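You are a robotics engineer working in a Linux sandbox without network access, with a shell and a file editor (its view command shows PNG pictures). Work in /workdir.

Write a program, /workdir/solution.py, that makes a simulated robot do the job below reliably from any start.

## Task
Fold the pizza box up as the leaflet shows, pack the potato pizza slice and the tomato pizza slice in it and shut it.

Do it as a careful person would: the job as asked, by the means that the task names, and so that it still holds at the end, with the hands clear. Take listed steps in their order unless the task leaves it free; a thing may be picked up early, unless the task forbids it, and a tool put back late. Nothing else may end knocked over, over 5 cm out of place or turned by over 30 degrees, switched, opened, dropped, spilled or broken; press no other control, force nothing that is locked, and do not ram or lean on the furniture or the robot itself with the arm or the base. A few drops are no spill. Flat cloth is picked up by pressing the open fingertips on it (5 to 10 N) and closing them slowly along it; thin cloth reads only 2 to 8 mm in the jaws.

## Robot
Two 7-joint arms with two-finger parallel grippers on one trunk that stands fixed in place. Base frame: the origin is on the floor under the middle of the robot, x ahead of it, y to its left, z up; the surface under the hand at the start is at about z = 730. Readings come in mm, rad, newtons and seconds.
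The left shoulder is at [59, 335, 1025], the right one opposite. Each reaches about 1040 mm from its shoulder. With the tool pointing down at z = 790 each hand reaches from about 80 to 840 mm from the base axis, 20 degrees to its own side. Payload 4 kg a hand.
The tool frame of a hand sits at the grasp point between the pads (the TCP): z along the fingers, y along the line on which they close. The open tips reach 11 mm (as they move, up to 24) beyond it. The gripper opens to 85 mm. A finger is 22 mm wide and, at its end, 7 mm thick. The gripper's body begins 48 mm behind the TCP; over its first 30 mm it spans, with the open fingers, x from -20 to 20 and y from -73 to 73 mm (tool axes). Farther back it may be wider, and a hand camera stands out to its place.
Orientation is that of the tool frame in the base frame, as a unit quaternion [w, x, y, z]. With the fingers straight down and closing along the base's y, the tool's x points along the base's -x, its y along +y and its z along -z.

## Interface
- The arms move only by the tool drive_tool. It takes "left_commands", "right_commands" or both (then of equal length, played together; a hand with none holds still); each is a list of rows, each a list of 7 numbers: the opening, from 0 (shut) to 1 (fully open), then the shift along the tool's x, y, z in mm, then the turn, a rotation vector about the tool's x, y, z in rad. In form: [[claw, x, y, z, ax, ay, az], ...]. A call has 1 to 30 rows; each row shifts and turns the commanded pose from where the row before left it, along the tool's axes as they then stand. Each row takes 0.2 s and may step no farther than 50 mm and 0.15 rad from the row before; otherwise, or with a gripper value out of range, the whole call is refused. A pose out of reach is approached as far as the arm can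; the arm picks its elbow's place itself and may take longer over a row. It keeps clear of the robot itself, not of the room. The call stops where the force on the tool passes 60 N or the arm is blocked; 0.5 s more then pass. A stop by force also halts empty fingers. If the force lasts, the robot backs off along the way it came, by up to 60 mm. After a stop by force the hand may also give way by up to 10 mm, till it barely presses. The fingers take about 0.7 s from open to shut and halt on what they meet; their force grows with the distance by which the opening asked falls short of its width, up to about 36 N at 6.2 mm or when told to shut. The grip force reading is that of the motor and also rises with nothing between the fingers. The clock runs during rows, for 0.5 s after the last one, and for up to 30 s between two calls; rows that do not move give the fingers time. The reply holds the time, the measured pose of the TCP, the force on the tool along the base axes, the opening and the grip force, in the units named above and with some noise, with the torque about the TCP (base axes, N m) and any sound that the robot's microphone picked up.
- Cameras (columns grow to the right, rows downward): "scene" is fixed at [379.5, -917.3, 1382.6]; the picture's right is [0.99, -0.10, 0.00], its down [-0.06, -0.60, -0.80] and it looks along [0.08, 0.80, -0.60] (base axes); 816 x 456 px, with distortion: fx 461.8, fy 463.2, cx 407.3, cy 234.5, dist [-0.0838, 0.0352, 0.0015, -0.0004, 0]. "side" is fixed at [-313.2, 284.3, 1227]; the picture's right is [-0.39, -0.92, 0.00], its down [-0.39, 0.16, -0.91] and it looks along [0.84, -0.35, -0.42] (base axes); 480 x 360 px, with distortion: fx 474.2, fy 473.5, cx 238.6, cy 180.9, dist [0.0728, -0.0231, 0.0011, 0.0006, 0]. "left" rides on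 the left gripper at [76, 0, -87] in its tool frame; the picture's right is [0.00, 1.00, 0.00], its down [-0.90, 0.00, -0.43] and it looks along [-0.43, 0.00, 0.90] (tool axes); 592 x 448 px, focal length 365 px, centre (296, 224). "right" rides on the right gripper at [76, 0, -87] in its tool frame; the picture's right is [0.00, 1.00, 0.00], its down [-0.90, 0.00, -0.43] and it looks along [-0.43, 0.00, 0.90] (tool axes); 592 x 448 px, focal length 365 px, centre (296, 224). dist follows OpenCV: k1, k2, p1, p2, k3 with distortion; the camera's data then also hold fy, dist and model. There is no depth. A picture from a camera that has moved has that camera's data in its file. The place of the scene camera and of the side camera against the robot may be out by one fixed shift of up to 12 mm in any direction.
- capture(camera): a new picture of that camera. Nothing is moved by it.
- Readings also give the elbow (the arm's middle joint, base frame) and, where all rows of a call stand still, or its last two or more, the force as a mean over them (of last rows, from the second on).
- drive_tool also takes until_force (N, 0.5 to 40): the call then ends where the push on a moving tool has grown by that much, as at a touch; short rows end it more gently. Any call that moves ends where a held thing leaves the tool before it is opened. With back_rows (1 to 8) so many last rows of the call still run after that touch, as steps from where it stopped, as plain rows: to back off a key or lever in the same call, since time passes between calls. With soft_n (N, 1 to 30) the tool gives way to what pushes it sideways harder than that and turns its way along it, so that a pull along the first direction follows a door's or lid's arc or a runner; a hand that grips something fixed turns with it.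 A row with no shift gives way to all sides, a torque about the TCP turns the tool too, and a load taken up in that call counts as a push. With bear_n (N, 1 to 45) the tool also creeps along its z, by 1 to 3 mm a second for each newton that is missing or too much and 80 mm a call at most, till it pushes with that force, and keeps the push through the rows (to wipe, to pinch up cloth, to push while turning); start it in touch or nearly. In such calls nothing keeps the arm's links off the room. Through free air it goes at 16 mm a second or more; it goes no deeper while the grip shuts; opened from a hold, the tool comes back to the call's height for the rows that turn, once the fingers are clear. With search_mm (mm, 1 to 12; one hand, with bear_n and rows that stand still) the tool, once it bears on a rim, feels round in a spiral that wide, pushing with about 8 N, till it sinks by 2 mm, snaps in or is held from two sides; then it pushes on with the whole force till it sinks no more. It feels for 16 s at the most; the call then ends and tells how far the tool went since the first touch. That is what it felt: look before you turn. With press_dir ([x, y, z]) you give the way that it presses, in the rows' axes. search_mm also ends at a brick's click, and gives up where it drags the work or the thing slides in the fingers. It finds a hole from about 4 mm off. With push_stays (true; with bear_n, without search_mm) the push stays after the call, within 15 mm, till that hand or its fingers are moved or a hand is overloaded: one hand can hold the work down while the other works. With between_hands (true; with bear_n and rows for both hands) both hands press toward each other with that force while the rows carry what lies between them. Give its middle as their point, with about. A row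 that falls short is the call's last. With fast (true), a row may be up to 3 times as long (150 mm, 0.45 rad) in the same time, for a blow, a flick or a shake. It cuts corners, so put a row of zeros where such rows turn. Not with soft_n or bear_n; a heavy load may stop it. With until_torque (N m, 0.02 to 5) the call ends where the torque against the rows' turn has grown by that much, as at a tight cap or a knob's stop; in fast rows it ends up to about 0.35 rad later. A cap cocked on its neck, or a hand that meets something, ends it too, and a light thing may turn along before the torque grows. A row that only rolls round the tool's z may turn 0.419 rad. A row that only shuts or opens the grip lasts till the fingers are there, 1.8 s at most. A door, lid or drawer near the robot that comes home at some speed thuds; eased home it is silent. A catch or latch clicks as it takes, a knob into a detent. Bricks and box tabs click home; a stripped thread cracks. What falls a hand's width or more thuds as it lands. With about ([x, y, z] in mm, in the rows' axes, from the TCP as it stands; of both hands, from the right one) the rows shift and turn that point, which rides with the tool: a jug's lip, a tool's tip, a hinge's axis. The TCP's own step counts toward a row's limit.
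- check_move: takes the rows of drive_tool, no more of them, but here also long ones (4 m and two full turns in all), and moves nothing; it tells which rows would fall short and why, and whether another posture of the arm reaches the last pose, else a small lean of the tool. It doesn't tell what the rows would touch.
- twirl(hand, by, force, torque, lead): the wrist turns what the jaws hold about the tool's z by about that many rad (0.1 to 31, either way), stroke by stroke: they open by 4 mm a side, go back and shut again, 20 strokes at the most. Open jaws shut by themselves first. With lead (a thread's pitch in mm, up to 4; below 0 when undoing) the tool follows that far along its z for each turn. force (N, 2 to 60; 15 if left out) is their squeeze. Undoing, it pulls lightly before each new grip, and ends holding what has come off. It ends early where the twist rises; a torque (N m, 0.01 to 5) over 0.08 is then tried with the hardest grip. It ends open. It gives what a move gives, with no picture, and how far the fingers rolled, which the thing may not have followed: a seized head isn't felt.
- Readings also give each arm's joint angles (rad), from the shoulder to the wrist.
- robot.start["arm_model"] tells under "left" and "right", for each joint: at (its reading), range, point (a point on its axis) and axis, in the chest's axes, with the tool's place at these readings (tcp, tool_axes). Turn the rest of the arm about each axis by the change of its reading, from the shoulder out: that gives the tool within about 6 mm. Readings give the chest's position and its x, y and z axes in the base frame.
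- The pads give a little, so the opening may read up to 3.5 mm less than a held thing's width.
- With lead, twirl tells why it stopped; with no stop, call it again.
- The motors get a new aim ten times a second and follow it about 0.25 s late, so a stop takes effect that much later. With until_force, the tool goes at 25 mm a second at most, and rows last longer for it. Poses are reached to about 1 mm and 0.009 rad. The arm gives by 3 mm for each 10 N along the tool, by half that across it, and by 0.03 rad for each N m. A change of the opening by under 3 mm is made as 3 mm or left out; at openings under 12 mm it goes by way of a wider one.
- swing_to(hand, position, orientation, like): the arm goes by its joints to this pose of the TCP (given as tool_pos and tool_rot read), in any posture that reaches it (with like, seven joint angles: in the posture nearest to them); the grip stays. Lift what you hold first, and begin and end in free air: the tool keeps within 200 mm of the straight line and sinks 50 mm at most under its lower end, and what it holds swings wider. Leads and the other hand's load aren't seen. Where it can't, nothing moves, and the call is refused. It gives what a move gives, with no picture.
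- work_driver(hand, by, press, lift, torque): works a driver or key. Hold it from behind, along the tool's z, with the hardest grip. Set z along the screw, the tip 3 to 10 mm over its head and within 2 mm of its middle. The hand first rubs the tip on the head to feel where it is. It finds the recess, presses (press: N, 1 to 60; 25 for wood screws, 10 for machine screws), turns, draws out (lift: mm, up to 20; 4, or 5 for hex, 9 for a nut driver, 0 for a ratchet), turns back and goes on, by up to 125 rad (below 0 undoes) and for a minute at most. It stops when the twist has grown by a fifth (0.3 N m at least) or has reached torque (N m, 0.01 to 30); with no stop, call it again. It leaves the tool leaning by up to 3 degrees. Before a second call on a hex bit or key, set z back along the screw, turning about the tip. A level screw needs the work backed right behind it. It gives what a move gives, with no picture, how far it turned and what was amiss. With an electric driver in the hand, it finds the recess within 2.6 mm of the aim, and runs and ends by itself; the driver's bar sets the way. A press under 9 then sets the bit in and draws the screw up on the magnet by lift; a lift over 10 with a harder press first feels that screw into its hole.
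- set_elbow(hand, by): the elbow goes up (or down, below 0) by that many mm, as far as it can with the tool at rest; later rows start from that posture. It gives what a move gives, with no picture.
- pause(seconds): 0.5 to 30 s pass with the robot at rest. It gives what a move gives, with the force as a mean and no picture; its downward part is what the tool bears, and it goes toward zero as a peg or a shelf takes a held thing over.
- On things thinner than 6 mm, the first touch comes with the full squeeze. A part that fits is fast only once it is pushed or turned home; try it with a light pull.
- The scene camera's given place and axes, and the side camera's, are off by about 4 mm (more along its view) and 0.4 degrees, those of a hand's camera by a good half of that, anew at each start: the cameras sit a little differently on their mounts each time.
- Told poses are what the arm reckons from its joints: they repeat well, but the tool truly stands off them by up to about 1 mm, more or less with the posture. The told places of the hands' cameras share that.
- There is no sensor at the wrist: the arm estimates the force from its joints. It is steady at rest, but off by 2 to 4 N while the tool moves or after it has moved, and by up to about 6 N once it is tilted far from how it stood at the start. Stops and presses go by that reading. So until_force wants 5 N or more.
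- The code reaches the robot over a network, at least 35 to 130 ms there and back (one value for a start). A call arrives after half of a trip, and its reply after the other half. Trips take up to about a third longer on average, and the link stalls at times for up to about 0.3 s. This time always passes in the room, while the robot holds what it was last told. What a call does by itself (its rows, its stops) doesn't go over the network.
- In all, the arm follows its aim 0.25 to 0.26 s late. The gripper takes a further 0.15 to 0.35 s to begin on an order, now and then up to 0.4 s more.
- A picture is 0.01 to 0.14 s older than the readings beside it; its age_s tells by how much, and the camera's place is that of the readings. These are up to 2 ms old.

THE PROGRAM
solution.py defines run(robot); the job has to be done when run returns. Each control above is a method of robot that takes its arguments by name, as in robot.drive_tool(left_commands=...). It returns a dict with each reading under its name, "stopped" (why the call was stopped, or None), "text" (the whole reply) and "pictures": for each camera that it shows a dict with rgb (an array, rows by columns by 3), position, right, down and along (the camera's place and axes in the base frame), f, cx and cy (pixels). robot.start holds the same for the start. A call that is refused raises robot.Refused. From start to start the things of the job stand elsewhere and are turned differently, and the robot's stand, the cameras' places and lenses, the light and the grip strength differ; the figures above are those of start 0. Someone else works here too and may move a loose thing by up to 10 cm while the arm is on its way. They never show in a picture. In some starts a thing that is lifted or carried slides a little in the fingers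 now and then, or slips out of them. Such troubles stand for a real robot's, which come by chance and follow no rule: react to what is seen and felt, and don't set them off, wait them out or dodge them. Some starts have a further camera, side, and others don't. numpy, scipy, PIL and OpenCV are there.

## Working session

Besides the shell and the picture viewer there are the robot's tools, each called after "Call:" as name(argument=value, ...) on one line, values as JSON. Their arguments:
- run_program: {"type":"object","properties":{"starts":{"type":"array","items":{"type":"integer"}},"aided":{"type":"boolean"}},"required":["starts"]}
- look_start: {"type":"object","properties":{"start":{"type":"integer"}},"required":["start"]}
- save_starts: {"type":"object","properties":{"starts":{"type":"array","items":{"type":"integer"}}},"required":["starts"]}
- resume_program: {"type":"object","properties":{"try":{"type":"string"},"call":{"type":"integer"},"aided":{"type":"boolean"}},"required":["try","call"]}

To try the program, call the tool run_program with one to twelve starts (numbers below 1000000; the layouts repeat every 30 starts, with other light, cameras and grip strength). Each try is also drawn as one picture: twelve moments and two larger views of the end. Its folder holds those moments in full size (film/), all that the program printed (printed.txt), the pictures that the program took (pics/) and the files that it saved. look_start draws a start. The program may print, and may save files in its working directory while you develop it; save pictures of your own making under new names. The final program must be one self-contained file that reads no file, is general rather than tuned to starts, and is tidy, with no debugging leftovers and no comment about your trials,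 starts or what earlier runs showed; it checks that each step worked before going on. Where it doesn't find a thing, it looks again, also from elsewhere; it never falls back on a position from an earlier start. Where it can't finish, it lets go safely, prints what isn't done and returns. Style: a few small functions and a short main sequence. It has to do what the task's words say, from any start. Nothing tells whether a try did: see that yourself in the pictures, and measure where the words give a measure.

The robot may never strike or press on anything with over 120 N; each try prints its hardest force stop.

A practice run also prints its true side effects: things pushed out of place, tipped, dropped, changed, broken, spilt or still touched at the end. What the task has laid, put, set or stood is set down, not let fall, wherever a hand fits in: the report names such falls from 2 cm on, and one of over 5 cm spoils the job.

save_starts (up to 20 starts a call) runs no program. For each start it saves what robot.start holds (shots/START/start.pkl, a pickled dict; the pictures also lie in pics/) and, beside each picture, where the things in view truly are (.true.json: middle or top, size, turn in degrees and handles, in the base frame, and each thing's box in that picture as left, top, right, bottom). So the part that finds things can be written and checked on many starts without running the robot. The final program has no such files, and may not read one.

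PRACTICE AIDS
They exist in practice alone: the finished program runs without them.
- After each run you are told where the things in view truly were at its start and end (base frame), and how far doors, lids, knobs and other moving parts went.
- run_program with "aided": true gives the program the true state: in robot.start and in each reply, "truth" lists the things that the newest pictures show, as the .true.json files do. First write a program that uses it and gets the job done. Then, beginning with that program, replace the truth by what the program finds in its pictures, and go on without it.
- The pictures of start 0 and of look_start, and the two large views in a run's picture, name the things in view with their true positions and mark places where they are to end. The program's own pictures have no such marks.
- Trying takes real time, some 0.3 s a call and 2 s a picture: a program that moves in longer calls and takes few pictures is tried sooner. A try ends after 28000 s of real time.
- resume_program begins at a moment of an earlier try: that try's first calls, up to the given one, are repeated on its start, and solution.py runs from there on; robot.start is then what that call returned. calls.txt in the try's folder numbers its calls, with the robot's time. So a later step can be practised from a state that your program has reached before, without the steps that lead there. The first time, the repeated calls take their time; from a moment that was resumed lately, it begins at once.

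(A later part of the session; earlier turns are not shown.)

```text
truly, parts that move: pizza box left lid wing turns from 90 (shut) to 0 (open) degrees: 0 at the start, 0 to 142.2 on the way, 87.9 at the end; pizza box left back ear turns from 90 (shut) to 0 (open) degrees: 0 at the start, -15.6 to 161.6 on the way, 89.5 at the end; pizza box lid turns from 90 (shut) to 0 (open) degrees: 0 at the start, -0.2 to 94.4 on the way, 94.4 at the end; pizza box back wall turns from 90 (shut) to 0 (open) degrees: -0 at the start, -1.5 to 90.5 on the way, 87.6 at the end; pizza box lid flap turns from 90 (shut) to 0 (open) degrees: 0 at the start, -22.3 to 108.2 on the way, 83.8 at the end; pizza box left side turns from 90 (shut) to 0 (open) degrees: 0 at the start, 0 to 142.3 on the way, 89.6 at the end; pizza box right lid wing turns from 90 (shut) to 0 (open) degrees: 0 at the start, 0 to 142.5 on the way, 87.9 at the end; pizza box right front ear turns from 90 (shut) to 0 (open) degrees: -0 at the start, -14.4 to 161.2 on the way, 89.6 at the end

start 165: the program ran to its end; ended at 633 s after 296 calls; force stops 0; side effects: none; picture: runs/102_start165/film.png
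truly, at the start (base frame, mm): pizza box middle [393.0, -208.0, 731.0], turned 176.0 degrees; potato pizza slice middle [379.0, 197.0, 754.0], turned -127.0 degrees; pizza box inside top [393.0, -210.0, 733.0], turned 176.0 degrees; tomato pizza slice middle [323.0, 127.0, 754.0], turned -132.0 degrees; pizza box left back ear middle [498.0, -331.0, 731.0], turned to 0.0 degrees (shut 90.0, open 0.0); pizza box left lid wing middle [480.0, -445.0, 731.0], turned to 0.0 degrees (shut 90.0, open 0.0); small serving board middle [351.0, 162.0, 736.0], turned -129.0 degrees; pizza box leaflet middle [701.0, -255.0, 863.0], turned -75.0 degrees; pizza box inner wall middle [404.0, -35.0, 731.0], turned to 0.0 degrees (shut 90.0, open 0.0); pizza box back wall middle [386.0, -324.0, 731.0], turned to -0.0 degrees (shut 90.0, open 0.0); pizza box lid middle [379.0, -436.0, 731.0], turned to 0.0 degrees (shut 90.0, open 0.0); pizza box wall top middle [402.0, -63.0, 731.0], turned to -0.0 degrees (shut 90.0, open 0.0); pizza box left side middle [505.0, -215.0, 731.0], turned to 0.0 degrees (shut 90.0, open 0.0); pizza box front wall middle [401.0, -91.0, 731.0], turned to -0.0 degrees (shut 90.0, open 0.0); pizza box left front ear middle [512.0, -98.0, 731.0], turned to -0.0 degrees (shut 90.0, open 0.0); pizza box lid flap middle [373.0, -542.0, 731.0], turned to 0.0 degrees (shut 90.0, open 0.0)
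truly, at the end (base frame, mm): pizza box middle [402.0, -265.0, 731.0], turned 175.0 degrees; potato pizza slice middle [367.0, -268.0, 745.0], turned -6.0 degrees; pizza box inside top [402.0, -267.0, 733.0], turned 175.0 degrees; tomato pizza slice middle [436.0, -272.0, 745.0], turned -5.0 degrees; pizza box wall top middle [410.0, -177.0, 782.0], turned to 87.2 degrees (shut 90.0, open 0.0); pizza box front wall middle [411.0, -174.0, 757.0], turned to 89.5 degrees (shut 90.0, open 0.0); pizza box inner wall middle [410.0, -180.0, 757.0], turned to 93.2 degrees (shut 90.0, open 0.0); pizza box lid flap middle [410.0, -185.0, 755.0], turned to 83.9 degrees (shut 90.0, open 0.0); pizza box right front ear middle [353.0, -172.0, 757.0], turned to 89.6 degrees (shut 90.0, open 0.0); pizza box left front ear middle [468.0, -182.0, 757.0], turned to 89.6 degrees (shut 90.0, open 0.0); pizza box lid middle [401.0, -272.0, 779.0], turned to 94.4 degrees (shut 90.0, open 0.0); pizza box right lid wing middle [319.0, -262.0, 759.0], turned to 87.9 degrees (shut 90.0, open 0.0); pizza box left lid wing middle [484.0, -277.0, 759.0], turned to 87.9 degrees (shut 90.0, open 0.0); pizza box right side middle [316.0, -257.0, 757.0], turned to 89.6 degrees (shut 90.0, open 0.0); pizza box left side middle [488.0, -273.0, 757.0], turned to 89.6 degrees (shut 90.0, open 0.0); pizza box back wall middle [393.0, -357.0, 757.0], turned to 87.6 degrees (shut 90.0, open 0.0)
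truly, parts that move: pizza box left back ear turns from 90 (shut) to 0 (open) degrees: 0 at the start, -17.7 to 163.8 on the way, 89.5 at the end; pizza box left lid wing turns from 90 (shut) to 0 (open) degrees: 0 at the start, 0 to 147.3 on the way, 87.9 at the end; pizza box inner wall turns from 90 (shut) to 0 (open) degrees: 0 at the start, 0 to 148.7 on the way, 93.2 at the end; pizza box back wall turns from 90 (shut) to 0 (open) degrees: -0 at the start, -1.5 to 90.6 on the way, 87.6 at the end; pizza box lid turns from 90 (shut) to 0 (open) degrees: 0 at the start, -0.5 to 94.4 on the way, 94.4 at the end; pizza box wall top turns from 90 (shut) to 0 (open) degrees: -0 at the start, -1.2 to 90.6 on the way, 87.2 at the end; pizza box left side turns from 90 (shut) to 0 (open) degrees: 0 at the start, 0 to 143.1 on the way, 89.6 at the end; pizza box front wall turns from 90 (shut) to 0 (open) degrees: -0 at the start, -0.3 to 90.6 on the way, 89.5 at the end

start 166: the program ran to its end; ended at 659 s after 316 calls; force stops 0; side effects: none; picture: runs/102_start166/film.png
truly, at the start (base frame, mm): pizza box middle [359.0, -224.0, 731.0], turned -157.0 degrees; potato pizza slice middle [598.0, 166.0, 754.0], turned 168.0 degrees; pizza box inside top [359.0, -226.0, 733.0], turned -157.0 degrees; tomato pizza slice middle [511.0, 188.0, 754.0], turned 163.0 degrees; pizza box left back ear middle [507.0, -287.0, 731.0], turned to 0.0 degrees (shut 90.0, open 0.0); pizza box back wall middle [405.0, -331.0, 731.0], turned to -0.0 degrees (shut 90.0, open 0.0); pizza box left lid wing middle [544.0, -397.0, 731.0], turned to 0.0 degrees (shut 90.0, open 0.0); pizza box lid middle [449.0, -434.0, 731.0], turned to 0.0 degrees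 (shut 90.0, open 0.0); pizza box leaflet middle [726.0, -257.0, 863.0], turned -98.0 degrees; pizza box left side middle [461.0, -180.0, 731.0], turned to 0.0 degrees (shut 90.0, open 0.0); pizza box right back ear middle [302.0, -375.0, 731.0], turned to 0.0 degrees (shut 90.0, open 0.0); small serving board middle [554.0, 177.0, 736.0], turned 166.0 degrees; pizza box right lid wing middle [357.0, -477.0, 731.0], turned to 0.0 degrees (shut 90.0, open 0.0); pizza box lid flap middle [491.0, -532.0, 731.0], turned to 0.0 degrees (shut 90.0, open 0.0); pizza box right side middle [256.0, -268.0, 731.0], turned to 0.0 degrees (shut 90.0, open 0.0); pizza box left front ear middle [415.0, -72.0, 731.0], turned to -0.0 degrees (shut 90.0, open 0.0)
truly, at the end (base frame, mm): pizza box middle [425.0, -222.0, 731.0], turned 177.0 degrees; potato pizza slice middle [390.0, -227.0, 745.0], turned 176.0 degrees; pizza box inside top [425.0, -224.0, 733.0], turned 177.0 degrees; tomato pizza slice middle [459.0, -230.0, 745.0], turned 177.0 degrees; pizza box wall top middle [430.0, -134.0, 782.0], turned to 87.4 degrees (shut 90.0, open 0.0); pizza box front wall middle [430.0, -131.0, 757.0], turned to 89.5 degrees (shut 90.0, open 0.0); pizza box inner wall middle [429.0, -137.0, 757.0], turned to 93.1 degrees (shut 90.0, open 0.0); pizza box lid flap middle [429.0, -142.0, 755.0], turned to 83.8 degrees (shut 90.0, open 0.0); pizza box left front ear middle [487.0, -137.0, 757.0], turned to 89.6 degrees (shut 90.0, open 0.0); pizza box lid middle [424.0, -230.0, 778.0], turned to 94.4 degrees (shut 90.0, open 0.0); pizza box left lid wing middle [507.0, -231.0, 759.0], turned to 87.9 degrees (shut 90.0, open 0.0); pizza box right lid wing middle [342.0, -222.0, 759.0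], turned to 87.9 degrees (shut 90.0, open 0.0); pizza box left side middle [511.0, -227.0, 757.0], turned to 89.6 degrees (shut 90.0, open 0.0); pizza box right side middle [338.0, -218.0, 757.0], turned to 89.6 degrees (shut 90.0, open 0.0); pizza box back wall middle [420.0, -315.0, 757.0], turned to 87.6 degrees (shut 90.0, open 0.0); pizza box left back ear middle [479.0, -314.0, 757.0], turned to 89.5 degrees (shut 90.0, open 0.0)
truly, parts that move: pizza box left back ear turns from 90 (shut) to 0 (open) degrees: 0 at the start, -16.5 to 162.6 on the way, 89.5 at the end; pizza box back wall turns from 90 (shut) to 0 (open) degrees: -0 at the start, -1.5 to 90.5 on the way, 87.6 at the end; pizza box left lid wing turns from 90 (shut) to 0 (open) degrees: 0 at the start, -0.3 to 146.8 on the way, 87.9 at the end; pizza box lid turns from 90 (shut) to 0 (open) degrees: 0 at the start, -0.6 to 94.4 on the way, 94.4 at the end; pizza box left side turns from 90 (shut) to 0 (open) degrees: 0 at the start, 0 to 142.6 on the way, 89.6 at the end; pizza box right back ear turns from 90 (shut) to 0 (open) degrees: 0 at the start, -16.1 to 162.7 on the way, 89.5 at the end; pizza box right lid wing turns from 90 (shut) to 0 (open) degrees: 0 at the start, 0 to 145.6 on the way, 87.9 at the end; pizza box lid flap turns from 90 (shut) to 0 (open) degrees: 0 at the start, -42 to 107.7 on the way, 83.8 at the end

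start 167: the program ran to its end; ended at 633 s after 297 calls; force stops 0; side effects: none; picture: runs/102_start167/film.png
truly, at the start (base frame, mm): pizza box middle [422.0, -81.0, 731.0], turned 165.0 degrees; potato pizza slice middle [474.0, 309.0, 754.0], turned -158.0 degrees; pizza box inside top [422.0, -83.0, 733.0], turned 165.0 degrees; tomato pizza slice middle [390.0, 278.0, 754.0], turned -163.0 degrees; small serving board middle [432.0, 293.0, 736.0], turned -160.0 degrees; pizza box left side middle [530.0, -110.0, 731.0], turned to 0.0 degrees (shut 90.0, open 0.0); pizza box front wall middle [452.0, 32.0, 731.0], turned to -0.0 degrees (shut 90.0, open 0.0); pizza box back wall middle [392.0, -194.0, 731.0], turned to -0.0 degrees (shut 90.0, open 0.0); pizza box leaflet middle [703.0, -110.0, 863.0], turned -86.0 degrees; pizza box right side middle [314.0, -53.0, 731.0], turned to 0.0 degrees (shut 90.0, open 0.0); pizza box left back ear middle [500.0, -222.0, 731.0], turned to 0.0 degrees (shut 90.0, open 0.0); pizza box left front ear middle [560.0, 4.0, 731.0], turned to -0.0 degrees (shut 90.0, open 0.0); pizza box wall top middle [459.0, 59.0, 731.0], turned to -0.0 degrees (shut 90.0, open 0.0); pizza box inner wall middle [466.0, 86.0, 731.0], turned to 0.0 degrees (shut 90.0, open 0.0); pizza box right back ear middle [285.0, -165.0, 731.0], turned to 0.0 degrees (shut 90.0, open 0.0); pizza box right front ear middle [344.0, 61.0, 731.0], turned to -0.0 degrees (shut 90.0, open 0.0)
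truly, at the end (base frame, mm): pizza box middle [436.0, -212.0, 731.0], turned 173.0 degrees; potato pizza slice middle [402.0, -210.0, 745.0], turned 173.0 degrees; pizza box inside top [436.0, -213.0, 733.0], turned 173.0 degrees; tomato pizza slice middle [471.0, -220.0, 745.0], turned 173.0 degrees; pizza box wall top middle [446.0, -124.0, 782.0], turned to 83.2 degrees (shut 90.0, open 0.0); pizza box inner wall middle [446.0, -127.0, 758.0], turned to 96.4 degrees (shut 90.0, open 0.0); pizza box front wall middle [447.0, -120.0, 757.0], turned to 89.5 degrees (shut 90.0, open 0.0); pizza box lid flap middle [446.0, -132.0, 754.0], turned to 84.8 degrees (shut 90.0, open 0.0); pizza box left front ear middle [503.0, -130.0, 757.0], turned to 89.6 degrees (shut 90.0, open 0.0); pizza box right front ear middle [389.0, -117.0, 757.0], turned to 89.6 degrees (shut 90.0, open 0.0); pizza box lid middle [436.0, -218.0, 778.0], turned to 94.4 degrees (shut 90.0, open 0.0); pizza box left lid wing middle [518.0, -225.0, 759.0], turned to 87.9 degrees (shut 90.0, open 0.0); pizza box left side middle [522.0, -221.0, 757.0], turned to 89.6 degrees (shut 90.0, open 0.0); pizza box right lid wing middle [354.0, -206.0, 759.0], turned to 87.9 degrees (shut 90.0, open 0.0); pizza box right side middle [350.0, -202.0, 757.0], turned to 89.6 degrees (shut 90.0, open 0.0); pizza box leaflet middle [703.0, -110.0, 863.0], turned -86.0 degrees
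truly, parts that move: pizza box left side turns from 90 (shut) to 0 (open) degrees: 0 at the start, 0 to 142.3 on the way, 89.6 at the end; pizza box front wall turns from 90 (shut) to 0 (open) degrees: -0 at the start, -0.3 to 91.4 on the way, 89.5 at the end; pizza box back wall turns from 90 (shut) to 0 (open) degrees: -0 at the start, -1.7 to 90.5 on the way, 87.7 at the end; pizza box right side turns from 90 (shut) to 0 (open) degrees: 0 at the start, 0 to 142.2 on the way, 89.6 at the end; pizza box left back ear turns from 90 (shut) to 0 (open) degrees: 0 at the start, -15.4 to 160.9 on the way, 89.4 at the end; pizza box left front ear turns from 90 (shut) to 0 (open) degrees: -0 at the start, -15.4 to 164.1 on the way, 89.6 at the end; pizza box wall top turns from 90 (shut) to 0 (open) degrees: -0 at the start, -0.5 to 85.9 on the way, 83.2 at the end; pizza box inner wall turns from 90 (shut) to 0 (open) degrees: 0 at the start, 0 to 150.9 on the way, 96.4 at the end

start 168: the program ran to its end; ended at 593 s after 295 calls; force stops 0; side effects: none; picture: runs/102_start168/film.png
truly, at the start (base frame, mm): pizza box middle [440.0, -203.0, 731.0], turned 153.0 degrees; potato pizza slice middle [494.0, 187.0, 754.0], turned -118.0 degrees; pizza box inside top [439.0, -204.0, 733.0], turned 153.0 degrees; tomato pizza slice middle [449.0, 109.0, 754.0], turned -123.0 degrees; small serving board middle [472.0, 148.0, 736.0], turned -120.0 degrees; pizza box left back ear middle [487.0, -357.0, 731.0], turned to 0.0 degrees (shut 90.0, open 0.0); pizza box left side middle [540.0, -253.0, 731.0], turned to 0.0 degrees (shut 90.0, open 0.0); pizza box leaflet middle [742.0, -214.0, 863.0], turned -111.0 degrees; pizza box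 back wall middle [387.0, -307.0, 731.0], turned to -0.0 degrees (shut 90.0, open 0.0); pizza box left lid wing middle [427.0, -455.0, 731.0], turned to 0.0 degrees (shut 90.0, open 0.0); pizza box left front ear middle [592.0, -148.0, 731.0], turned to -0.0 degrees (shut 90.0, open 0.0); pizza box lid middle [337.0, -407.0, 731.0], turned to 0.0 degrees (shut 90.0, open 0.0); pizza box inner wall middle [517.0, -48.0, 731.0], turned to 0.0 degrees (shut 90.0, open 0.0); pizza box front wall middle [492.0, -98.0, 731.0], turned to -0.0 degrees (shut 90.0, open 0.0); pizza box wall top middle [505.0, -73.0, 731.0], turned to -0.0 degrees (shut 90.0, open 0.0); pizza box right front ear middle [393.0, -48.0, 731.0], turned to -0.0 degrees (shut 90.0, open 0.0)
truly, at the end (base frame, mm): pizza box middle [440.0, -214.0, 731.0], turned 172.0 degrees; potato pizza slice middle [404.0, -211.0, 745.0], turned -8.0 degrees; pizza box inside top [440.0, -216.0, 733.0], turned 172.0 degrees; tomato pizza slice middle [474.0, -221.0, 745.0], turned -7.0 degrees; pizza box wall top middle [452.0, -127.0, 782.0], turned to 86.6 degrees (shut 90.0, open 0.0); pizza box front wall middle [452.0, -123.0, 757.0], turned to 89.5 degrees (shut 90.0, open 0.0); pizza box inner wall middle [452.0, -130.0, 757.0], turned to 93.9 degrees (shut 90.0, open 0.0); pizza box lid flap middle [451.0, -134.0, 755.0], turned to 83.8 degrees (shut 90.0, open 0.0); pizza box left front ear middle [509.0, -134.0, 757.0], turned to 89.6 degrees (shut 90.0, open 0.0); pizza box right front ear middle [395.0, -119.0, 757.0], turned to 89.6 degrees (shut 90.0, open 0.0); pizza box lid middle [439.0, -222.0, 779.0], turned to 94.4 degrees (shut 90.0, open 0.0); pizza box left lid wing middle [522.0, -230.0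, 759.0], turned to 87.9 degrees (shut 90.0, open 0.0); pizza box left side middle [526.0, -226.0, 757.0], turned to 89.6 degrees (shut 90.0, open 0.0); pizza box right lid wing middle [358.0, -208.0, 759.0], turned to 87.9 degrees (shut 90.0, open 0.0); pizza box right side middle [354.0, -203.0, 757.0], turned to 89.6 degrees (shut 90.0, open 0.0); pizza box back wall middle [428.0, -306.0, 757.0], turned to 87.6 degrees (shut 90.0, open 0.0)
truly, parts that move: pizza box left back ear turns from 90 (shut) to 0 (open) degrees: 0 at the start, -16.4 to 160.9 on the way, 89.5 at the end; pizza box left side turns from 90 (shut) to 0 (open) degrees: 0 at the start, 0 to 142.5 on the way, 89.6 at the end; pizza box back wall turns from 90 (shut) to 0 (open) degrees: -0 at the start, -1.6 to 90.5 on the way, 87.6 at the end; pizza box left lid wing turns from 90 (shut) to 0 (open) degrees: 0 at the start, 0 to 143 on the way, 87.9 at the end; pizza box left front ear turns from 90 (shut) to 0 (open) degrees: -0 at the start, -16.4 to 159.7 on the way, 89.6 at the end; pizza box lid turns from 90 (shut) to 0 (open) degrees: 0 at the start, -0.1 to 94.4 on the way, 94.4 at the end; pizza box inner wall turns from 90 (shut) to 0 (open) degrees: 0 at the start, 0 to 151.4 on the way, 93.9 at the end; pizza box front wall turns from 90 (shut) to 0 (open) degrees: -0 at the start, -0.2 to 90.7 on the way, 89.5 at the end

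start 169: the program ran to its end; ended at 649 s after 304 calls; force stops 0; side effects: none; picture: runs/102_start169/film.png
truly, at the start (base frame, mm): pizza box middle [390.0, -150.0, 731.0], turned 172.0 degrees; potato pizza slice middle [475.0, 126.0, 754.0], turned 112.0 degrees; pizza box inside top [390.0, -152.0, 733.0], turned 172.0 degrees; tomato pizza slice middle [444.0, 211.0, 754.0], turned 107.0 degrees; small serving board middle [459.0, 169.0, 736.0], turned 110.0 degrees; pizza box leaflet middle [658.0, -316.0, 863.0], turned -84.0 degrees; pizza box left side middle [501.0, -167.0, 731.0], turned to 0.0 degrees (shut 90.0, open 0.0); pizza box left back ear middle [484.0, -282.0, 731.0], turned to 0.0 degrees (shut 90.0, open 0.0); pizza box inner wall middle [415.0, 21.0, 731.0], turned to 0.0 degrees (shut 90.0, open 0.0); pizza box back wall middle [373.0, -266.0, 731.0], turned to -0.0 degrees (shut 90.0, open 0.0); pizza box left front ear middle [518.0, -50.0, 731.0], turned to -0.0 degrees (shut 90.0, open 0.0); pizza box wall top middle [411.0, -7.0, 731.0], turned to -0.0 degrees (shut 90.0, open 0.0); pizza box left lid wing middle [457.0, -394.0, 731.0], turned to 0.0 degrees (shut 90.0, open 0.0); pizza box front wall middle [407.0, -35.0, 731.0], turned to -0.0 degrees (shut 90.0, open 0.0); pizza box lid middle [357.0, -376.0, 731.0], turned to 0.0 degrees (shut 90.0, open 0.0); pizza box right side middle [280.0, -134.0, 731.0], turned to 0.0 degrees (shut 90.0, open 0.0)
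truly, at the end (base frame, mm): pizza box middle [383.0, -293.0, 731.0], turned 174.0 degrees; potato pizza slice middle [347.0, -294.0, 745.0], turned 174.0 degrees; pizza box inside top [383.0, -295.0, 733.0], turned 174.0 degrees; tomato pizza slice middle [417.0, -303.0, 745.0], turned 174.0 degrees; pizza box wall top middle [392.0, -205.0, 782.0], turned to 87.4 degrees (shut 90.0, open 0.0); pizza box front wall middle [392.0, -202.0, 757.0], turned to 89.5 degrees (shut 90.0, open 0.0); pizza box inner wall middle [391.0, -209.0, 757.0], turned to 92.4 degrees (shut 90.0, open 0.0); pizza box lid flap middle [391.0, -213.0, 755.0], turned to 84.6 degrees (shut 90.0, open 0.0); pizza box right front ear middle [335.0, -200.0, 757.0], turned to 89.6 degrees (shut 90.0, open 0.0); pizza box left front ear middle [449.0, -211.0, 757.0], turned to 89.6 degrees (shut 90.0, open 0.0); pizza box lid middle [382.0, -300.0, 779.0], turned to 94.3 degrees (shut 90.0, open 0.0); pizza box right lid wing middle [300.0, -289.0, 759.0], turned to 87.9 degrees (shut 90.0, open 0.0); pizza box left lid wing middle [465.0, -306.0, 759.0], turned to 87.9 degrees (shut 90.0, open 0.0); pizza box right side middle [297.0, -285.0, 757.0], turned to 89.6 degrees (shut 90.0, open 0.0); pizza box left side middle [469.0, -302.0, 757.0], turned to 89.6 degrees (shut 90.0, open 0.0); pizza box back wall middle [373.0, -385.0, 757.0], turned to 87.6 degrees (shut 90.0, open 0.0)
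truly, parts that move: pizza box left side turns from 90 (shut) to 0 (open) degrees: 0 at the start, 0 to 143.3 on the way, 89.6 at the end; pizza box left back ear turns from 90 (shut) to 0 (open) degrees: 0 at the start, -18.3 to 165 on the way, 89.5 at the end; pizza box inner wall turns from 90 (shut) to 0 (open) degrees: 0 at the start, 0 to 150.4 on the way, 92.4 at the end; pizza box back wall turns from 90 (shut) to 0 (open) degrees: -0 at the start, -1.2 to 90.5 on the way, 87.6 at the end; pizza box left front ear turns from 90 (shut) to 0 (open) degrees: -0 at the start, -18.3 to 162.4 on the way, 89.6 at the end; pizza box wall top turns from 90 (shut) to 0 (open) degrees: -0 at the start, -1.4 to 90.6 on the way, 87.4 at the end; pizza box left lid wing turns from 90 (shut) to 0 (open) degrees: 0 at the start, 0 to 146.8 on the way, 87.9 at the end; pizza box front wall turns from 90 (shut) to 0 (open) degrees: -0 at the start, -0.4 to 90.7 on the way, 89.5 at the end

start 171: the program ran to its end; ended at 660 s after 327 calls; force stops 0; side effects: none; picture: runs/102_start171/film.png
truly, at the start (base frame, mm): pizza box middle [520.0, -71.0, 731.0], turned 154.0 degrees; potato pizza slice middle [639.0, 263.0, 754.0], turned -162.0 degrees; pizza box inside top [519.0, -73.0, 733.0], turned 154.0 degrees; tomato pizza slice middle [553.0, 238.0, 754.0], turned -167.0 degrees; pizza box right side middle [420.0, -22.0, 731.0], turned to 0.0 degrees (shut 90.0, open 0.0); pizza box back wall middle [469.0, -176.0, 731.0], turned to -0.0 degrees (shut 90.0, open 0.0); pizza box right back ear middle [369.0, -127.0, 731.0], turned to 0.0 degrees (shut 90.0, open 0.0); pizza box left side middle [620.0, -120.0, 731.0], turned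 to 0.0 degrees (shut 90.0, open 0.0); pizza box front wall middle [571.0, 34.0, 731.0], turned to -0.0 degrees (shut 90.0, open 0.0); pizza box right front ear middle [472.0, 83.0, 731.0], turned to -0.0 degrees (shut 90.0, open 0.0); pizza box left back ear middle [569.0, -225.0, 731.0], turned to 0.0 degrees (shut 90.0, open 0.0); pizza box lid middle [420.0, -276.0, 731.0], turned to 0.0 degrees (shut 90.0, open 0.0); pizza box right lid wing middle [327.0, -235.0, 731.0], turned to 0.0 degrees (shut 90.0, open 0.0); pizza box wall top middle [584.0, 59.0, 731.0], turned to -0.0 degrees (shut 90.0, open 0.0); small serving board middle [596.0, 251.0, 736.0], turned -164.0 degrees; pizza box inner wall middle [596.0, 84.0, 731.0], turned to 0.0 degrees (shut 90.0, open 0.0)
truly, at the end (base frame, mm): pizza box middle [445.0, -172.0, 731.0], turned 177.0 degrees; potato pizza slice middle [408.0, -177.0, 745.0], turned 177.0 degrees; pizza box inside top [445.0, -174.0, 733.0], turned 177.0 degrees; tomato pizza slice middle [479.0, -178.0, 745.0], turned 178.0 degrees; pizza box wall top middle [449.0, -84.0, 782.0], turned to 79.8 degrees (shut 90.0, open 0.0); pizza box inner wall middle [449.0, -88.0, 758.0], turned to 99.3 degrees (shut 90.0, open 0.0); pizza box front wall middle [449.0, -81.0, 757.0], turned to 89.5 degrees (shut 90.0, open 0.0); pizza box lid flap middle [449.0, -92.0, 754.0], turned to 85.2 degrees (shut 90.0, open 0.0); pizza box left front ear middle [506.0, -87.0, 757.0], turned to 89.6 degrees (shut 90.0, open 0.0); pizza box right front ear middle [392.0, -81.0, 757.0], turned to 89.6 degrees (shut 90.0, open 0.0); pizza box lid middle [445.0, -179.0, 778.0], turned to 94.5 degrees (shut 90.0, open 0.0); pizza box left lid wing middle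 [527.0, -181.0, 759.0], turned to 87.9 degrees (shut 90.0, open 0.0); pizza box right lid wing middle [362.0, -173.0, 759.0], turned to 87.9 degrees (shut 90.0, open 0.0); pizza box left side middle [531.0, -176.0, 757.0], turned to 89.6 degrees (shut 90.0, open 0.0); pizza box right side middle [358.0, -168.0, 757.0], turned to 89.6 degrees (shut 90.0, open 0.0); pizza box back wall middle [441.0, -265.0, 757.0], turned to 87.6 degrees (shut 90.0, open 0.0)
truly, parts that move: pizza box right side turns from 90 (shut) to 0 (open) degrees: 0 at the start, 0 to 142.2 on the way, 89.6 at the end; pizza box back wall turns from 90 (shut) to 0 (open) degrees: -0 at the start, -1.8 to 90.6 on the way, 87.6 at the end; pizza box right back ear turns from 90 (shut) to 0 (open) degrees: 0 at the start, -15.5 to 163.5 on the way, 89.8 at the end; pizza box left side turns from 90 (shut) to 0 (open) degrees: 0 at the start, 0 to 142.3 on the way, 89.6 at the end; pizza box front wall turns from 90 (shut) to 0 (open) degrees: -0 at the start, -0.2 to 90.6 on the way, 89.5 at the end; pizza box right front ear turns from 90 (shut) to 0 (open) degrees: -0 at the start, -15.5 to 161 on the way, 89.6 at the end; pizza box left back ear turns from 90 (shut) to 0 (open) degrees: 0 at the start, -15.9 to 162.6 on the way, 89.8 at the end; pizza box lid turns from 90 (shut) to 0 (open) degrees: 0 at the start, -0.2 to 94.5 on the way, 94.5 at the end

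start 172: the program ran to its end; ended at 604 s after 304 calls; force stops 0; side effects: none; picture: runs/102_start172/film.png
truly, at the start (base frame, mm): pizza box middle [500.0, -177.0, 731.0], turned 171.0 degrees; potato pizza slice middle [652.0, 134.0, 754.0], turned -168.0 degrees; pizza box inside top [500.0, -179.0, 733.0], turned 171.0 degrees; tomato pizza slice middle [563.0, 118.0, 754.0], turned -173.0 degrees; pizza box back wall middle [482.0, -292.0, 731.0], turned to -0.0 degrees (shut 90.0, open 0.0); pizza box left back ear middle [592.0, -309.0, 731.0], turned to 0.0 degrees (shut 90.0, open 0.0); pizza box lid middle [465.0, -402.0, 731.0], turned to 0.0 degrees (shut 90.0, open 0.0); pizza box left lid wing middle [564.0, -421.0, 731.0], turned to 0.0 degrees (shut 90.0, open 0.0); pizza box right back ear middle [372.0, -274.0, 731.0], turned to 0.0 degrees (shut 90.0, open 0.0); pizza box left side middle [610.0, -194.0, 731.0], turned to 0.0 degrees (shut 90.0, open 0.0); pizza box right lid wing middle [364.0, -390.0, 731.0], turned to 0.0 degrees (shut 90.0, open 0.0); small serving board middle [607.0, 126.0, 736.0], turned -170.0 degrees; pizza box right side middle [390.0, -160.0, 731.0], turned to 0.0 degrees (shut 90.0, open 0.0); pizza box lid flap middle [448.0, -508.0, 731.0], turned to 0.0 degrees (shut 90.0, open 0.0); pizza box leaflet middle [800.0, -304.0, 863.0], turned -83.0 degrees; pizza box inner wall middle [527.0, -6.0, 731.0], turned to 0.0 degrees (shut 90.0, open 0.0)
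truly, at the end (base frame, mm): pizza box middle [443.0, -176.0, 731.0], turned 178.0 degrees; potato pizza slice middle [409.0, -179.0, 745.0], turned 178.0 degrees; pizza box inside top [443.0, -177.0, 733.0], turned 178.0 degrees; tomato pizza slice middle [478.0, -181.0, 745.0], turned 178.0 degrees; pizza box wall top middle [446.0, -87.0, 782.0], turned to 83.1 degrees (shut 90.0, open 0.0); pizza box inner wall middle [446.0, -90.0, 758.0], turned to 97.3 degrees (shut 90.0, open 0.0); pizza box front wall middle [446.0, -84.0, 757.0], turned to 89.5 degrees (shut 90.0, open 0.0); pizza box lid flap middle [446.0, -95.0, 756.0], turned to 84.2 degrees (shut 90.0, open 0.0); pizza box left front ear middle [503.0, -89.0, 757.0], turned to 89.6 degrees (shut 90.0, open 0.0); pizza box right front ear middle [388.0, -85.0, 757.0], turned to 89.6 degrees (shut 90.0, open 0.0); pizza box lid middle [443.0, -183.0, 779.0], turned to 94.1 degrees (shut 90.0, open 0.0); pizza box left lid wing middle [525.0, -183.0, 759.0], turned to 87.9 degrees (shut 90.0, open 0.0); pizza box right lid wing middle [360.0, -177.0, 759.0], turned to 87.9 degrees (shut 90.0, open 0.0); pizza box left side middle [530.0, -178.0, 757.0], turned to 89.5 degrees (shut 90.0, open 0.0); pizza box right side middle [356.0, -173.0, 757.0], turned to 89.5 degrees (shut 90.0, open 0.0); pizza box back wall middle [440.0, -268.0, 757.0], turned to 87.7 degrees (shut 90.0, open 0.0)
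truly, parts that move: pizza box back wall turns from 90 (shut) to 0 (open) degrees: -0 at the start, -1.4 to 90.5 on the way, 87.7 at the end; pizza box left back ear turns from 90 (shut) to 0 (open) degrees: 0 at the start, -15.4 to 163.3 on the way, 89.4 at the end; pizza box lid turns from 90 (shut) to 0 (open) degrees: 0 at the start, -0.2 to 94.1 on the way, 94.1 at the end; pizza box left lid wing turns from 90 (shut) to 0 (open) degrees: 0 at the start, 0 to 142.6 on the way, 87.9 at the end; pizza box right back ear turns from 90 (shut) to 0 (open) degrees: 0 at the start, -13.5 to 164.9 on the way, 89.4 at the end; pizza box left side turns from 90 (shut) to 0 (open) degrees: 0 at the start, 0 to 142.3 on the way, 89.5 at the end; pizza box right lid wing turns from 90 (shut) to 0 (open) degrees: 0 at the start, 0 to 143.4 on the way, 87.9 at the end; pizza box right side turns from 90 (shut) to 0 (open) degrees: 0 at the start, 0 to 141.4 on the way, 89.5 at the end

start 173: the program ran to its end; ended at 613 s after 287 calls; force stops 0; side effects: none; picture: runs/102_start173/film.png
truly, at the start (base frame, mm): pizza box middle [390.0, -239.0, 731.0], turned 168.0 degrees; potato pizza slice middle [486.0, 115.0, 754.0], turned -135.0 degrees; pizza box inside top [389.0, -241.0, 733.0], turned 168.0 degrees; tomato pizza slice middle [420.0, 54.0, 754.0], turned -140.0 degrees; pizza box left back ear middle [474.0, -376.0, 731.0], turned to 0.0 degrees (shut 90.0, open 0.0); small serving board middle [453.0, 84.0, 736.0], turned -137.0 degrees; pizza box left side middle [499.0, -263.0, 731.0], turned to 0.0 degrees (shut 90.0, open 0.0); pizza box back wall middle [365.0, -353.0, 731.0], turned to -0.0 degrees (shut 90.0,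 open 0.0); pizza box left lid wing middle [440.0, -487.0, 731.0], turned to 0.0 degrees (shut 90.0, open 0.0); pizza box lid middle [341.0, -462.0, 731.0], turned to 0.0 degrees (shut 90.0, open 0.0); pizza box leaflet middle [714.0, -202.0, 863.0], turned -97.0 degrees; pizza box inner wall middle [426.0, -70.0, 731.0], turned to 0.0 degrees (shut 90.0, open 0.0); pizza box left front ear middle [524.0, -148.0, 731.0], turned to -0.0 degrees (shut 90.0, open 0.0); pizza box wall top middle [420.0, -97.0, 731.0], turned to -0.0 degrees (shut 90.0, open 0.0); pizza box right back ear middle [256.0, -329.0, 731.0], turned to 0.0 degrees (shut 90.0, open 0.0); pizza box front wall middle [414.0, -125.0, 731.0], turned to -0.0 degrees (shut 90.0, open 0.0)
truly, at the end (base frame, mm): pizza box middle [402.0, -269.0, 731.0], turned 175.0 degrees; potato pizza slice middle [368.0, -268.0, 745.0], turned -5.0 degrees; pizza box inside top [401.0, -270.0, 733.0], turned 175.0 degrees; tomato pizza slice middle [437.0, -272.0, 745.0], turned -5.0 degrees; pizza box wall top middle [409.0, -180.0, 782.0], turned to 86.7 degrees (shut 90.0, open 0.0); pizza box front wall middle [409.0, -177.0, 757.0], turned to 89.4 degrees (shut 90.0, open 0.0); pizza box inner wall middle [409.0, -184.0, 757.0], turned to 92.6 degrees (shut 90.0, open 0.0); pizza box lid flap middle [408.0, -189.0, 755.0], turned to 85.3 degrees (shut 90.0, open 0.0); pizza box left front ear middle [466.0, -185.0, 757.0], turned to 89.6 degrees (shut 90.0, open 0.0); pizza box right front ear middle [352.0, -176.0, 757.0], turned to 89.6 degrees (shut 90.0, open 0.0); pizza box lid middle [401.0, -276.0, 779.0], turned to 94.3 degrees (shut 90.0, open 0.0); pizza box left lid wing middle [484.0, -280.0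, 759.0], turned to 87.9 degrees (shut 90.0, open 0.0); pizza box right lid wing middle [319.0, -266.0, 759.0], turned to 87.9 degrees (shut 90.0, open 0.0); pizza box left side middle [488.0, -276.0, 757.0], turned to 89.6 degrees (shut 90.0, open 0.0); pizza box right side middle [315.0, -261.0, 757.0], turned to 89.6 degrees (shut 90.0, open 0.0); pizza box back wall middle [394.0, -361.0, 757.0], turned to 87.6 degrees (shut 90.0, open 0.0)
truly, parts that move: pizza box left back ear turns from 90 (shut) to 0 (open) degrees: 0 at the start, -17.5 to 164 on the way, 89.6 at the end; pizza box left side turns from 90 (shut) to 0 (open) degrees: 0 at the start, 0 to 143 on the way, 89.6 at the end; pizza box back wall turns from 90 (shut) to 0 (open) degrees: -0 at the start, -1.5 to 90.6 on the way, 87.6 at the end; pizza box left lid wing turns from 90 (shut) to 0 (open) degrees: 0 at the start, 0 to 145.5 on the way, 87.9 at the end; pizza box lid turns from 90 (shut) to 0 (open) degrees: 0 at the start, -0.1 to 94.3 on the way, 94.3 at the end; pizza box inner wall turns from 90 (shut) to 0 (open) degrees: 0 at the start, 0 to 149.3 on the way, 92.6 at the end; pizza box left front ear turns from 90 (shut) to 0 (open) degrees: -0 at the start, -17.5 to 160.3 on the way, 89.6 at the end; pizza box wall top turns from 90 (shut) to 0 (open) degrees: -0 at the start, -0.7 to 90.1 on the way, 86.7 at the end

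start 174: the program ran to its end; ended at 624 s after 312 calls; force stops 0; side effects: none; picture: runs/102_start174/film.png
truly, at the start (base frame, mm): pizza box middle [539.0, -120.0, 731.0], turned -178.0 degrees; potato pizza slice middle [428.0, 242.0, 754.0], turned -3.0 degrees; pizza box inside top [539.0, -121.0, 733.0], turned -178.0 degrees; tomato pizza slice middle [518.0, 233.0, 754.0], turned -8.0 degrees; small serving board middle [473.0, 237.0, 736.0], turned -5.0 degrees; pizza box back wall middle [543.0, -236.0, 731.0], turned to -0.0 degrees (shut 90.0, open 0.0); pizza box right side middle [427.0, -123.0, 731.0], turned to 0.0 degrees (shut 90.0, open 0.0); pizza box right back ear middle [431.0, -239.0, 731.0], turned to 0.0 degrees (shut 90.0, open 0.0); pizza box left side middle [651.0, -116.0, 731.0], turned to 0.0 degrees (shut 90.0, open 0.0); pizza box left back ear middle [654.0, -232.0, 731.0], turned to 0.0 degrees (shut 90.0, open 0.0); pizza box front wall middle [535.0, -3.0, 731.0], turned to -0.0 degrees (shut 90.0, open 0.0); pizza box right front ear middle [424.0, -6.0, 731.0], turned to -0.0 degrees (shut 90.0, open 0.0); pizza box wall top middle [534.0, 25.0, 731.0], turned to -0.0 degrees (shut 90.0, open 0.0); pizza box lid middle [546.0, -348.0, 731.0], turned to 0.0 degrees (shut 90.0, open 0.0); pizza box left front ear middle [647.0, 1.0, 731.0], turned to -0.0 degrees (shut 90.0, open 0.0); pizza box right lid wing middle [445.0, -354.0, 731.0], turned to 0.0 degrees (shut 90.0, open 0.0)
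truly, at the end (base frame, mm): pizza box middle [443.0, -172.0, 731.0], turned 179.0 degrees; potato pizza slice middle [407.0, -175.0, 745.0], turned -2.0 degrees; pizza box inside top [443.0, -174.0, 733.0], turned 179.0 degrees; tomato pizza slice middle [477.0, -176.0, 745.0], turned -1.0 degrees; pizza box wall top middle [445.0, -84.0, 782.0], turned to 82.0 degrees (shut 90.0, open 0.0); pizza box inner wall middle [445.0, -88.0, 758.0], turned to 97.7 degrees (shut 90.0, open 0.0); pizza box front wall middle [445.0, -81.0, 757.0], turned to 89.5 degrees (shut 90.0, open 0.0); pizza box lid flap middle [445.0, -92.0, 754.0], turned to 85.2 degrees (shut 90.0, open 0.0); pizza box left front ear middle [502.0, -86.0, 757.0], turned to 89.6 degrees (shut 90.0, open 0.0); pizza box right front ear middle [387.0, -83.0, 757.0], turned to 89.6 degrees (shut 90.0, open 0.0); pizza box lid middle [442.0, -179.0, 778.0], turned to 94.1 degrees (shut 90.0, open 0.0); pizza box left lid wing middle [525.0, -179.0, 759.0], turned to 87.9 degrees (shut 90.0, open 0.0); pizza box right lid wing middle [360.0, -175.0, 759.0], turned to 87.9 degrees (shut 90.0, open 0.0); pizza box left side middle [529.0, -175.0, 757.0], turned to 89.6 degrees (shut 90.0, open 0.0); pizza box right side middle [356.0, -170.0, 757.0], turned to 89.6 degrees (shut 90.0, open 0.0); pizza box back wall middle [440.0, -265.0, 757.0], turned to 88.1 degrees (shut 90.0, open 0.0)
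truly, parts that move: pizza box back wall turns from 90 (shut) to 0 (open) degrees: -0 at the start, -1.4 to 90.5 on the way, 88.1 at the end; pizza box right side turns from 90 (shut) to 0 (open) degrees: 0 at the start, 0 to 142.8 on the way, 89.6 at the end; pizza box right back ear turns from 90 (shut) to 0 (open) degrees: 0 at the start, -17.1 to 161.7 on the way, 89.5 at the end; pizza box left side turns from 90 (shut) to 0 (open) degrees: 0 at the start, 0 to 141.5 on the way, 89.6 at the end; pizza box left back ear turns from 90 (shut) to 0 (open) degrees: 0 at the start, -13.8 to 161.4 on the way, 89.5 at the end; pizza box front wall turns from 90 (shut) to 0 (open) degrees: -0 at the start, -0.2 to 90.6 on the way, 89.5 at the end; pizza box right front ear turns from 90 (shut) to 0 (open) degrees: -0 at the start, -17.1 to 159.8 on the way, 89.6 at the end; pizza box wall top turns from 90 (shut) to 0 (open) degrees: -0 at the start, -1.5 to 84.6 on the way, 82 at the end
```

```bash
cd /workdir; cmp solution.py final_v5.py && cmp solution.py runs/102_start162/solution.py && echo same; for d in runs/102_*; do echo "$d printed: $(cat $d/printed.txt | wc -c) captures: $(grep -c capture $d/calls.txt)"; done; python3 - <<'E'
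import cv2,glob,numpy as np
ims=[]
for d in sorted(glob.glob('runs/102_*')):
    f=sorted(glob.glob(d+'/pics/*_left.png'))[-1]; i=cv2.resize(cv2.imread(f),(444,336)); cv2.putText(i,d[-3:],(8,28),0,0.9,(255,255,255),2); ims.append(i)
cv2.imwrite('ends102.png',np.vstack([np.hstack(ims[k:k+4]) for k in (0,4,8)]))
E
```

```text
same
runs/102_start162 printed: 0 captures: 68
runs/102_start163 printed: 0 captures: 66
runs/102_start164 printed: 0 captures: 68
runs/102_start165 printed: 0 captures: 68
runs/102_start166 printed: 0 captures: 78
runs/102_start167 printed: 0 captures: 68
runs/102_start168 printed: 0 captures: 68
runs/102_start169 printed: 0 captures: 73
runs/102_start171 printed: 0 captures: 79
runs/102_start172 printed: 0 captures: 70
runs/102_start173 printed: 0 captures: 66
runs/102_start174 printed: 0 captures: 70
```

View /workdir/ends102.png

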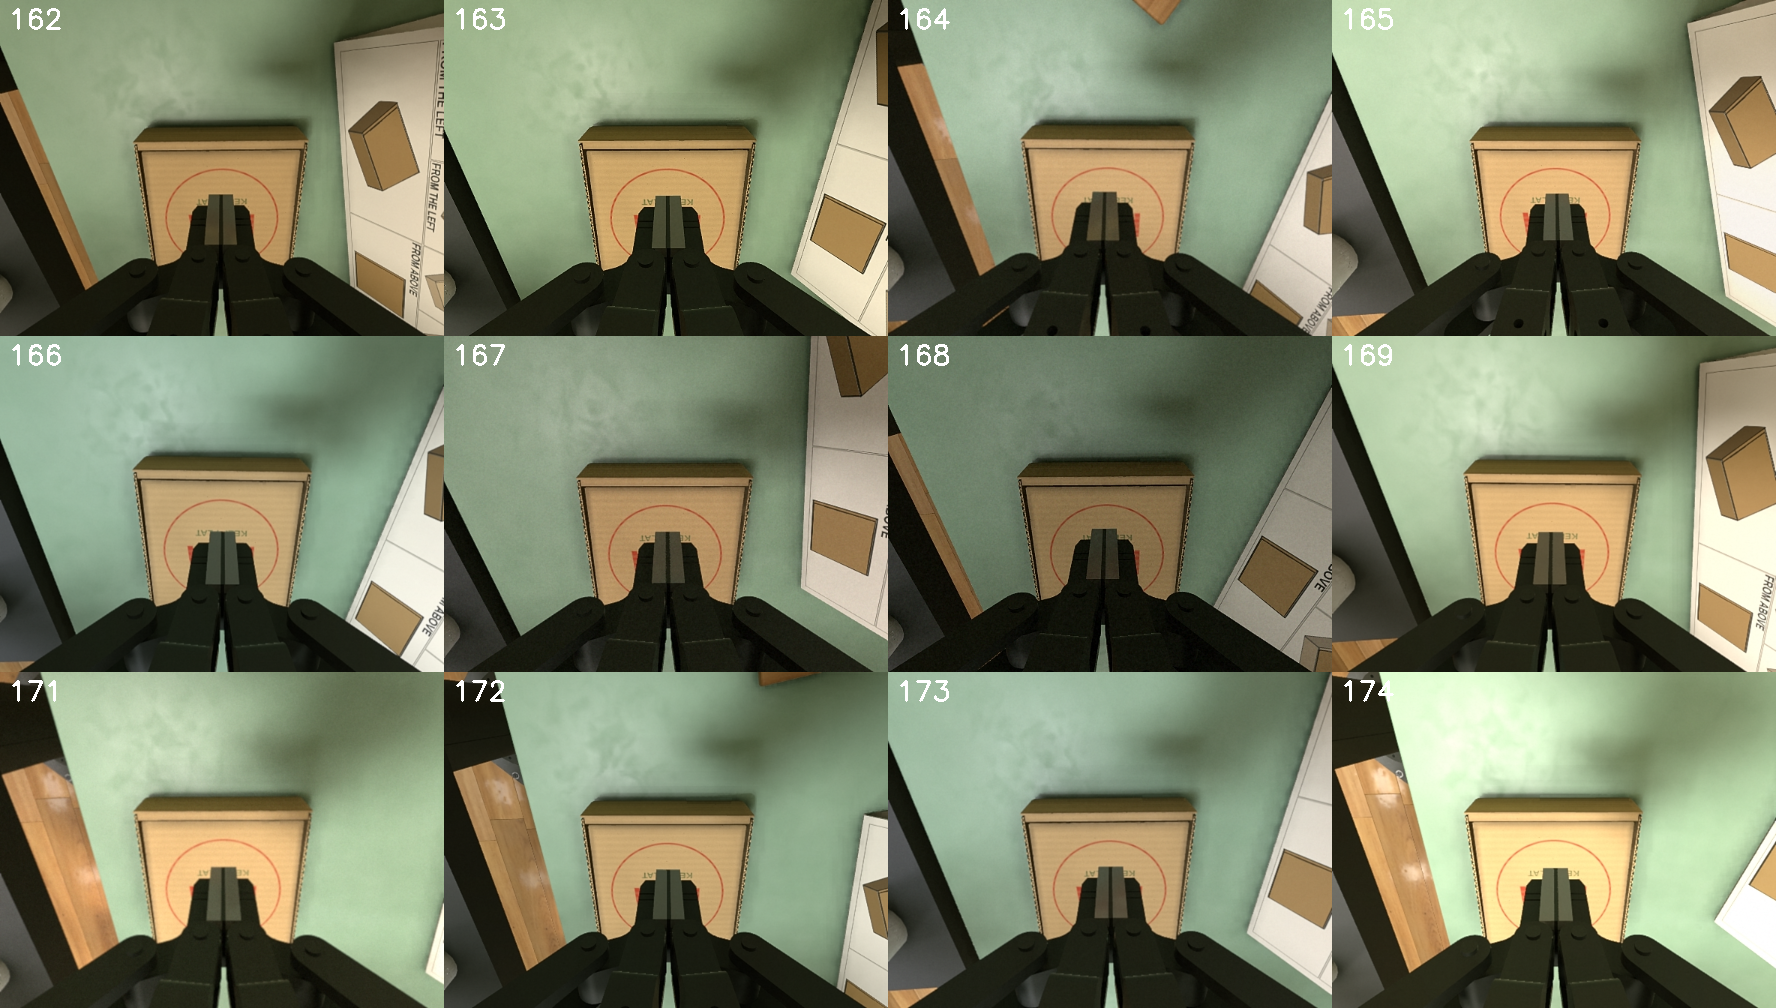

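```bash
cd /workdir && python3 - <<'E'
import cv2,glob,numpy as np
rows=[]
for s in (163,166,169,171):
    fs=sorted(glob.glob(f'runs/102_start{s}/pics/*.png'))
    fs=[f for f in fs if not f.split('/')[-1].startswith('000')]
    print(s,''.join(f.split('_')[-1][0] for f in fs))
    if s==163: continue
    fs=[f for f in fs if 'left' in f][-30:]
    ims=[]
    for f in fs:
        i=cv2.resize(cv2.imread(f),(185,140),interpolation=cv2.INTER_AREA); cv2.putText(i,f'{s}:'+f.split('/')[-1][:3],(3,14),0,0.45,(255,255,255),1); ims.append(i)
    rows+=[np.hstack(ims[k:k+10]) for k in (0,10,20)]
cv2.imwrite('pack102.png',np.vstack(rows))
E
sed -n '/^def pick/,/^def pack/p' src/e_slices.py
```

```text
163 lrlrlrlrlrlrlrlrlrlrlrlrlrlrlrlrlrlrlrlrlllllrlllrlllllllrlllrlllr
166 lrlrlrlrlrlrlrlrlrlrlrlrlrlrlrlrlrlrlrlrlrlrlrlrlrlrlllllrlllrlllllllrlllrlllr
169 lrlrlrlrlrlrlrlrlrlrlrlrlrlrlrlrlrlrlrlrlrlllllrlllrllllllrlllllrlllrlllr
171 lrlrlrlrlrlrlrlrlrlrlrlrlrlrlrlrlrlrlrlrlrlrllllllllrlllllrlllrlllllllrlllrlllr
def pick(hands, piece):
    """Close in on a slice, see that it is still there, and lift it; whether it is held well."""
    expected = facing(piece.place)
    hands.travel({L: [over(expected, 130, ROOMY), gripping(expected, -26, ROOMY)]})
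    views = [hands.look(L)]
    if (not (piece.find(views, [piece.place], 110) or piece.find_close_to(views, piece.place))
            or np.linalg.norm(piece.place.middle - expected.middle) > 20):
        return False
    place = piece.place = facing(piece.place, expected.heading)
    hands.move({L: [gripping(place, down, ROOMY) for down in (-12, BITE)]}, 12)
    for width in LOOSE, SNUG:
        hands.move({L: [gripping(place, BITE, width)] * 5})
    piece.in_hand, piece.slid = {detail: pattern_at(hands.look(L), held_place(hands))}, 0.0
    hands.travel({L: [gripping(place, 0, SNUG), over(place, max(CARRY, place.top + 10), SNUG)]}, 15)
    return holding(hands, piece) and piece.slid < 5


def bring(hands, piece, waypoint, step):
    """Move the held slice; whether it got there."""
    for _ in range(4):
        with suppress(Blocked):
            hands.move({L: [waypoint]}, step, carrying=True)
            hands.sync(L, loaded=True)
            return True
        if not holding(hands, piece):
            break
    return False


def set_down(hands, piece):
    """Lower the held slice to its place, looking on the way how it sits in the fingers."""
    place = piece.place
    if (bring(hands, piece, over(place, max(CARRY, place.top + 10), SNUG), 25)
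            and bring(hands, piece, gripping(place, -8 - piece.slid, SNUG), 8) and holding(hands, piece)):
        bring(hands, piece, gripping(place, BITE - 1 - piece.slid, SNUG), 8)


def let_go(hands):
    (position, axes, _), held = hands.aim[L], held_place(hands)
    hands.travel({L: [(position, axes, LOOSE)] * 3 + [gripping(held, -40, LOOSE), over(held, 130, LOOSE)]}, 20)


def still_there(hands, box):
    """Whether the right hand's camera shows the box where it was."""
    views = [hands.look(R)]
    seen = best_fit(box, views, [{}])
    return misfit(seen, views) < 0.07 and np.linalg.norm((seen.place() - box.place()) * (1, 1, 2)) < 8


def carry(hands, box, piece, side):
    """Bring the held slice in over the front wall; its half becomes its place if the box is there."""
    entry, slot = (level(middle, CARD + ON_TABLE, box["yaw"] + 270) for middle in
                   placed_points(box.place()[None], [(35 * side, -130), (35 * side, 3)])[0])
    if (all(bring(hands, piece, over(place, CARRY, SNUG), 25) for place in (entry, slot))
            and still_there(hands, box)):
        piece.place = slot


def lies_in(box, piece, side):
    """Whether a slice lies flat in its half of the box, clear of where the lid's edges go."""
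    corners = piece.corners(box) * (side, 1, 1)
    return np.all(corners > (-4, -78, 0)) and np.all(corners < (78, 88, 40))


def pack(hands, box, piece, side):
```

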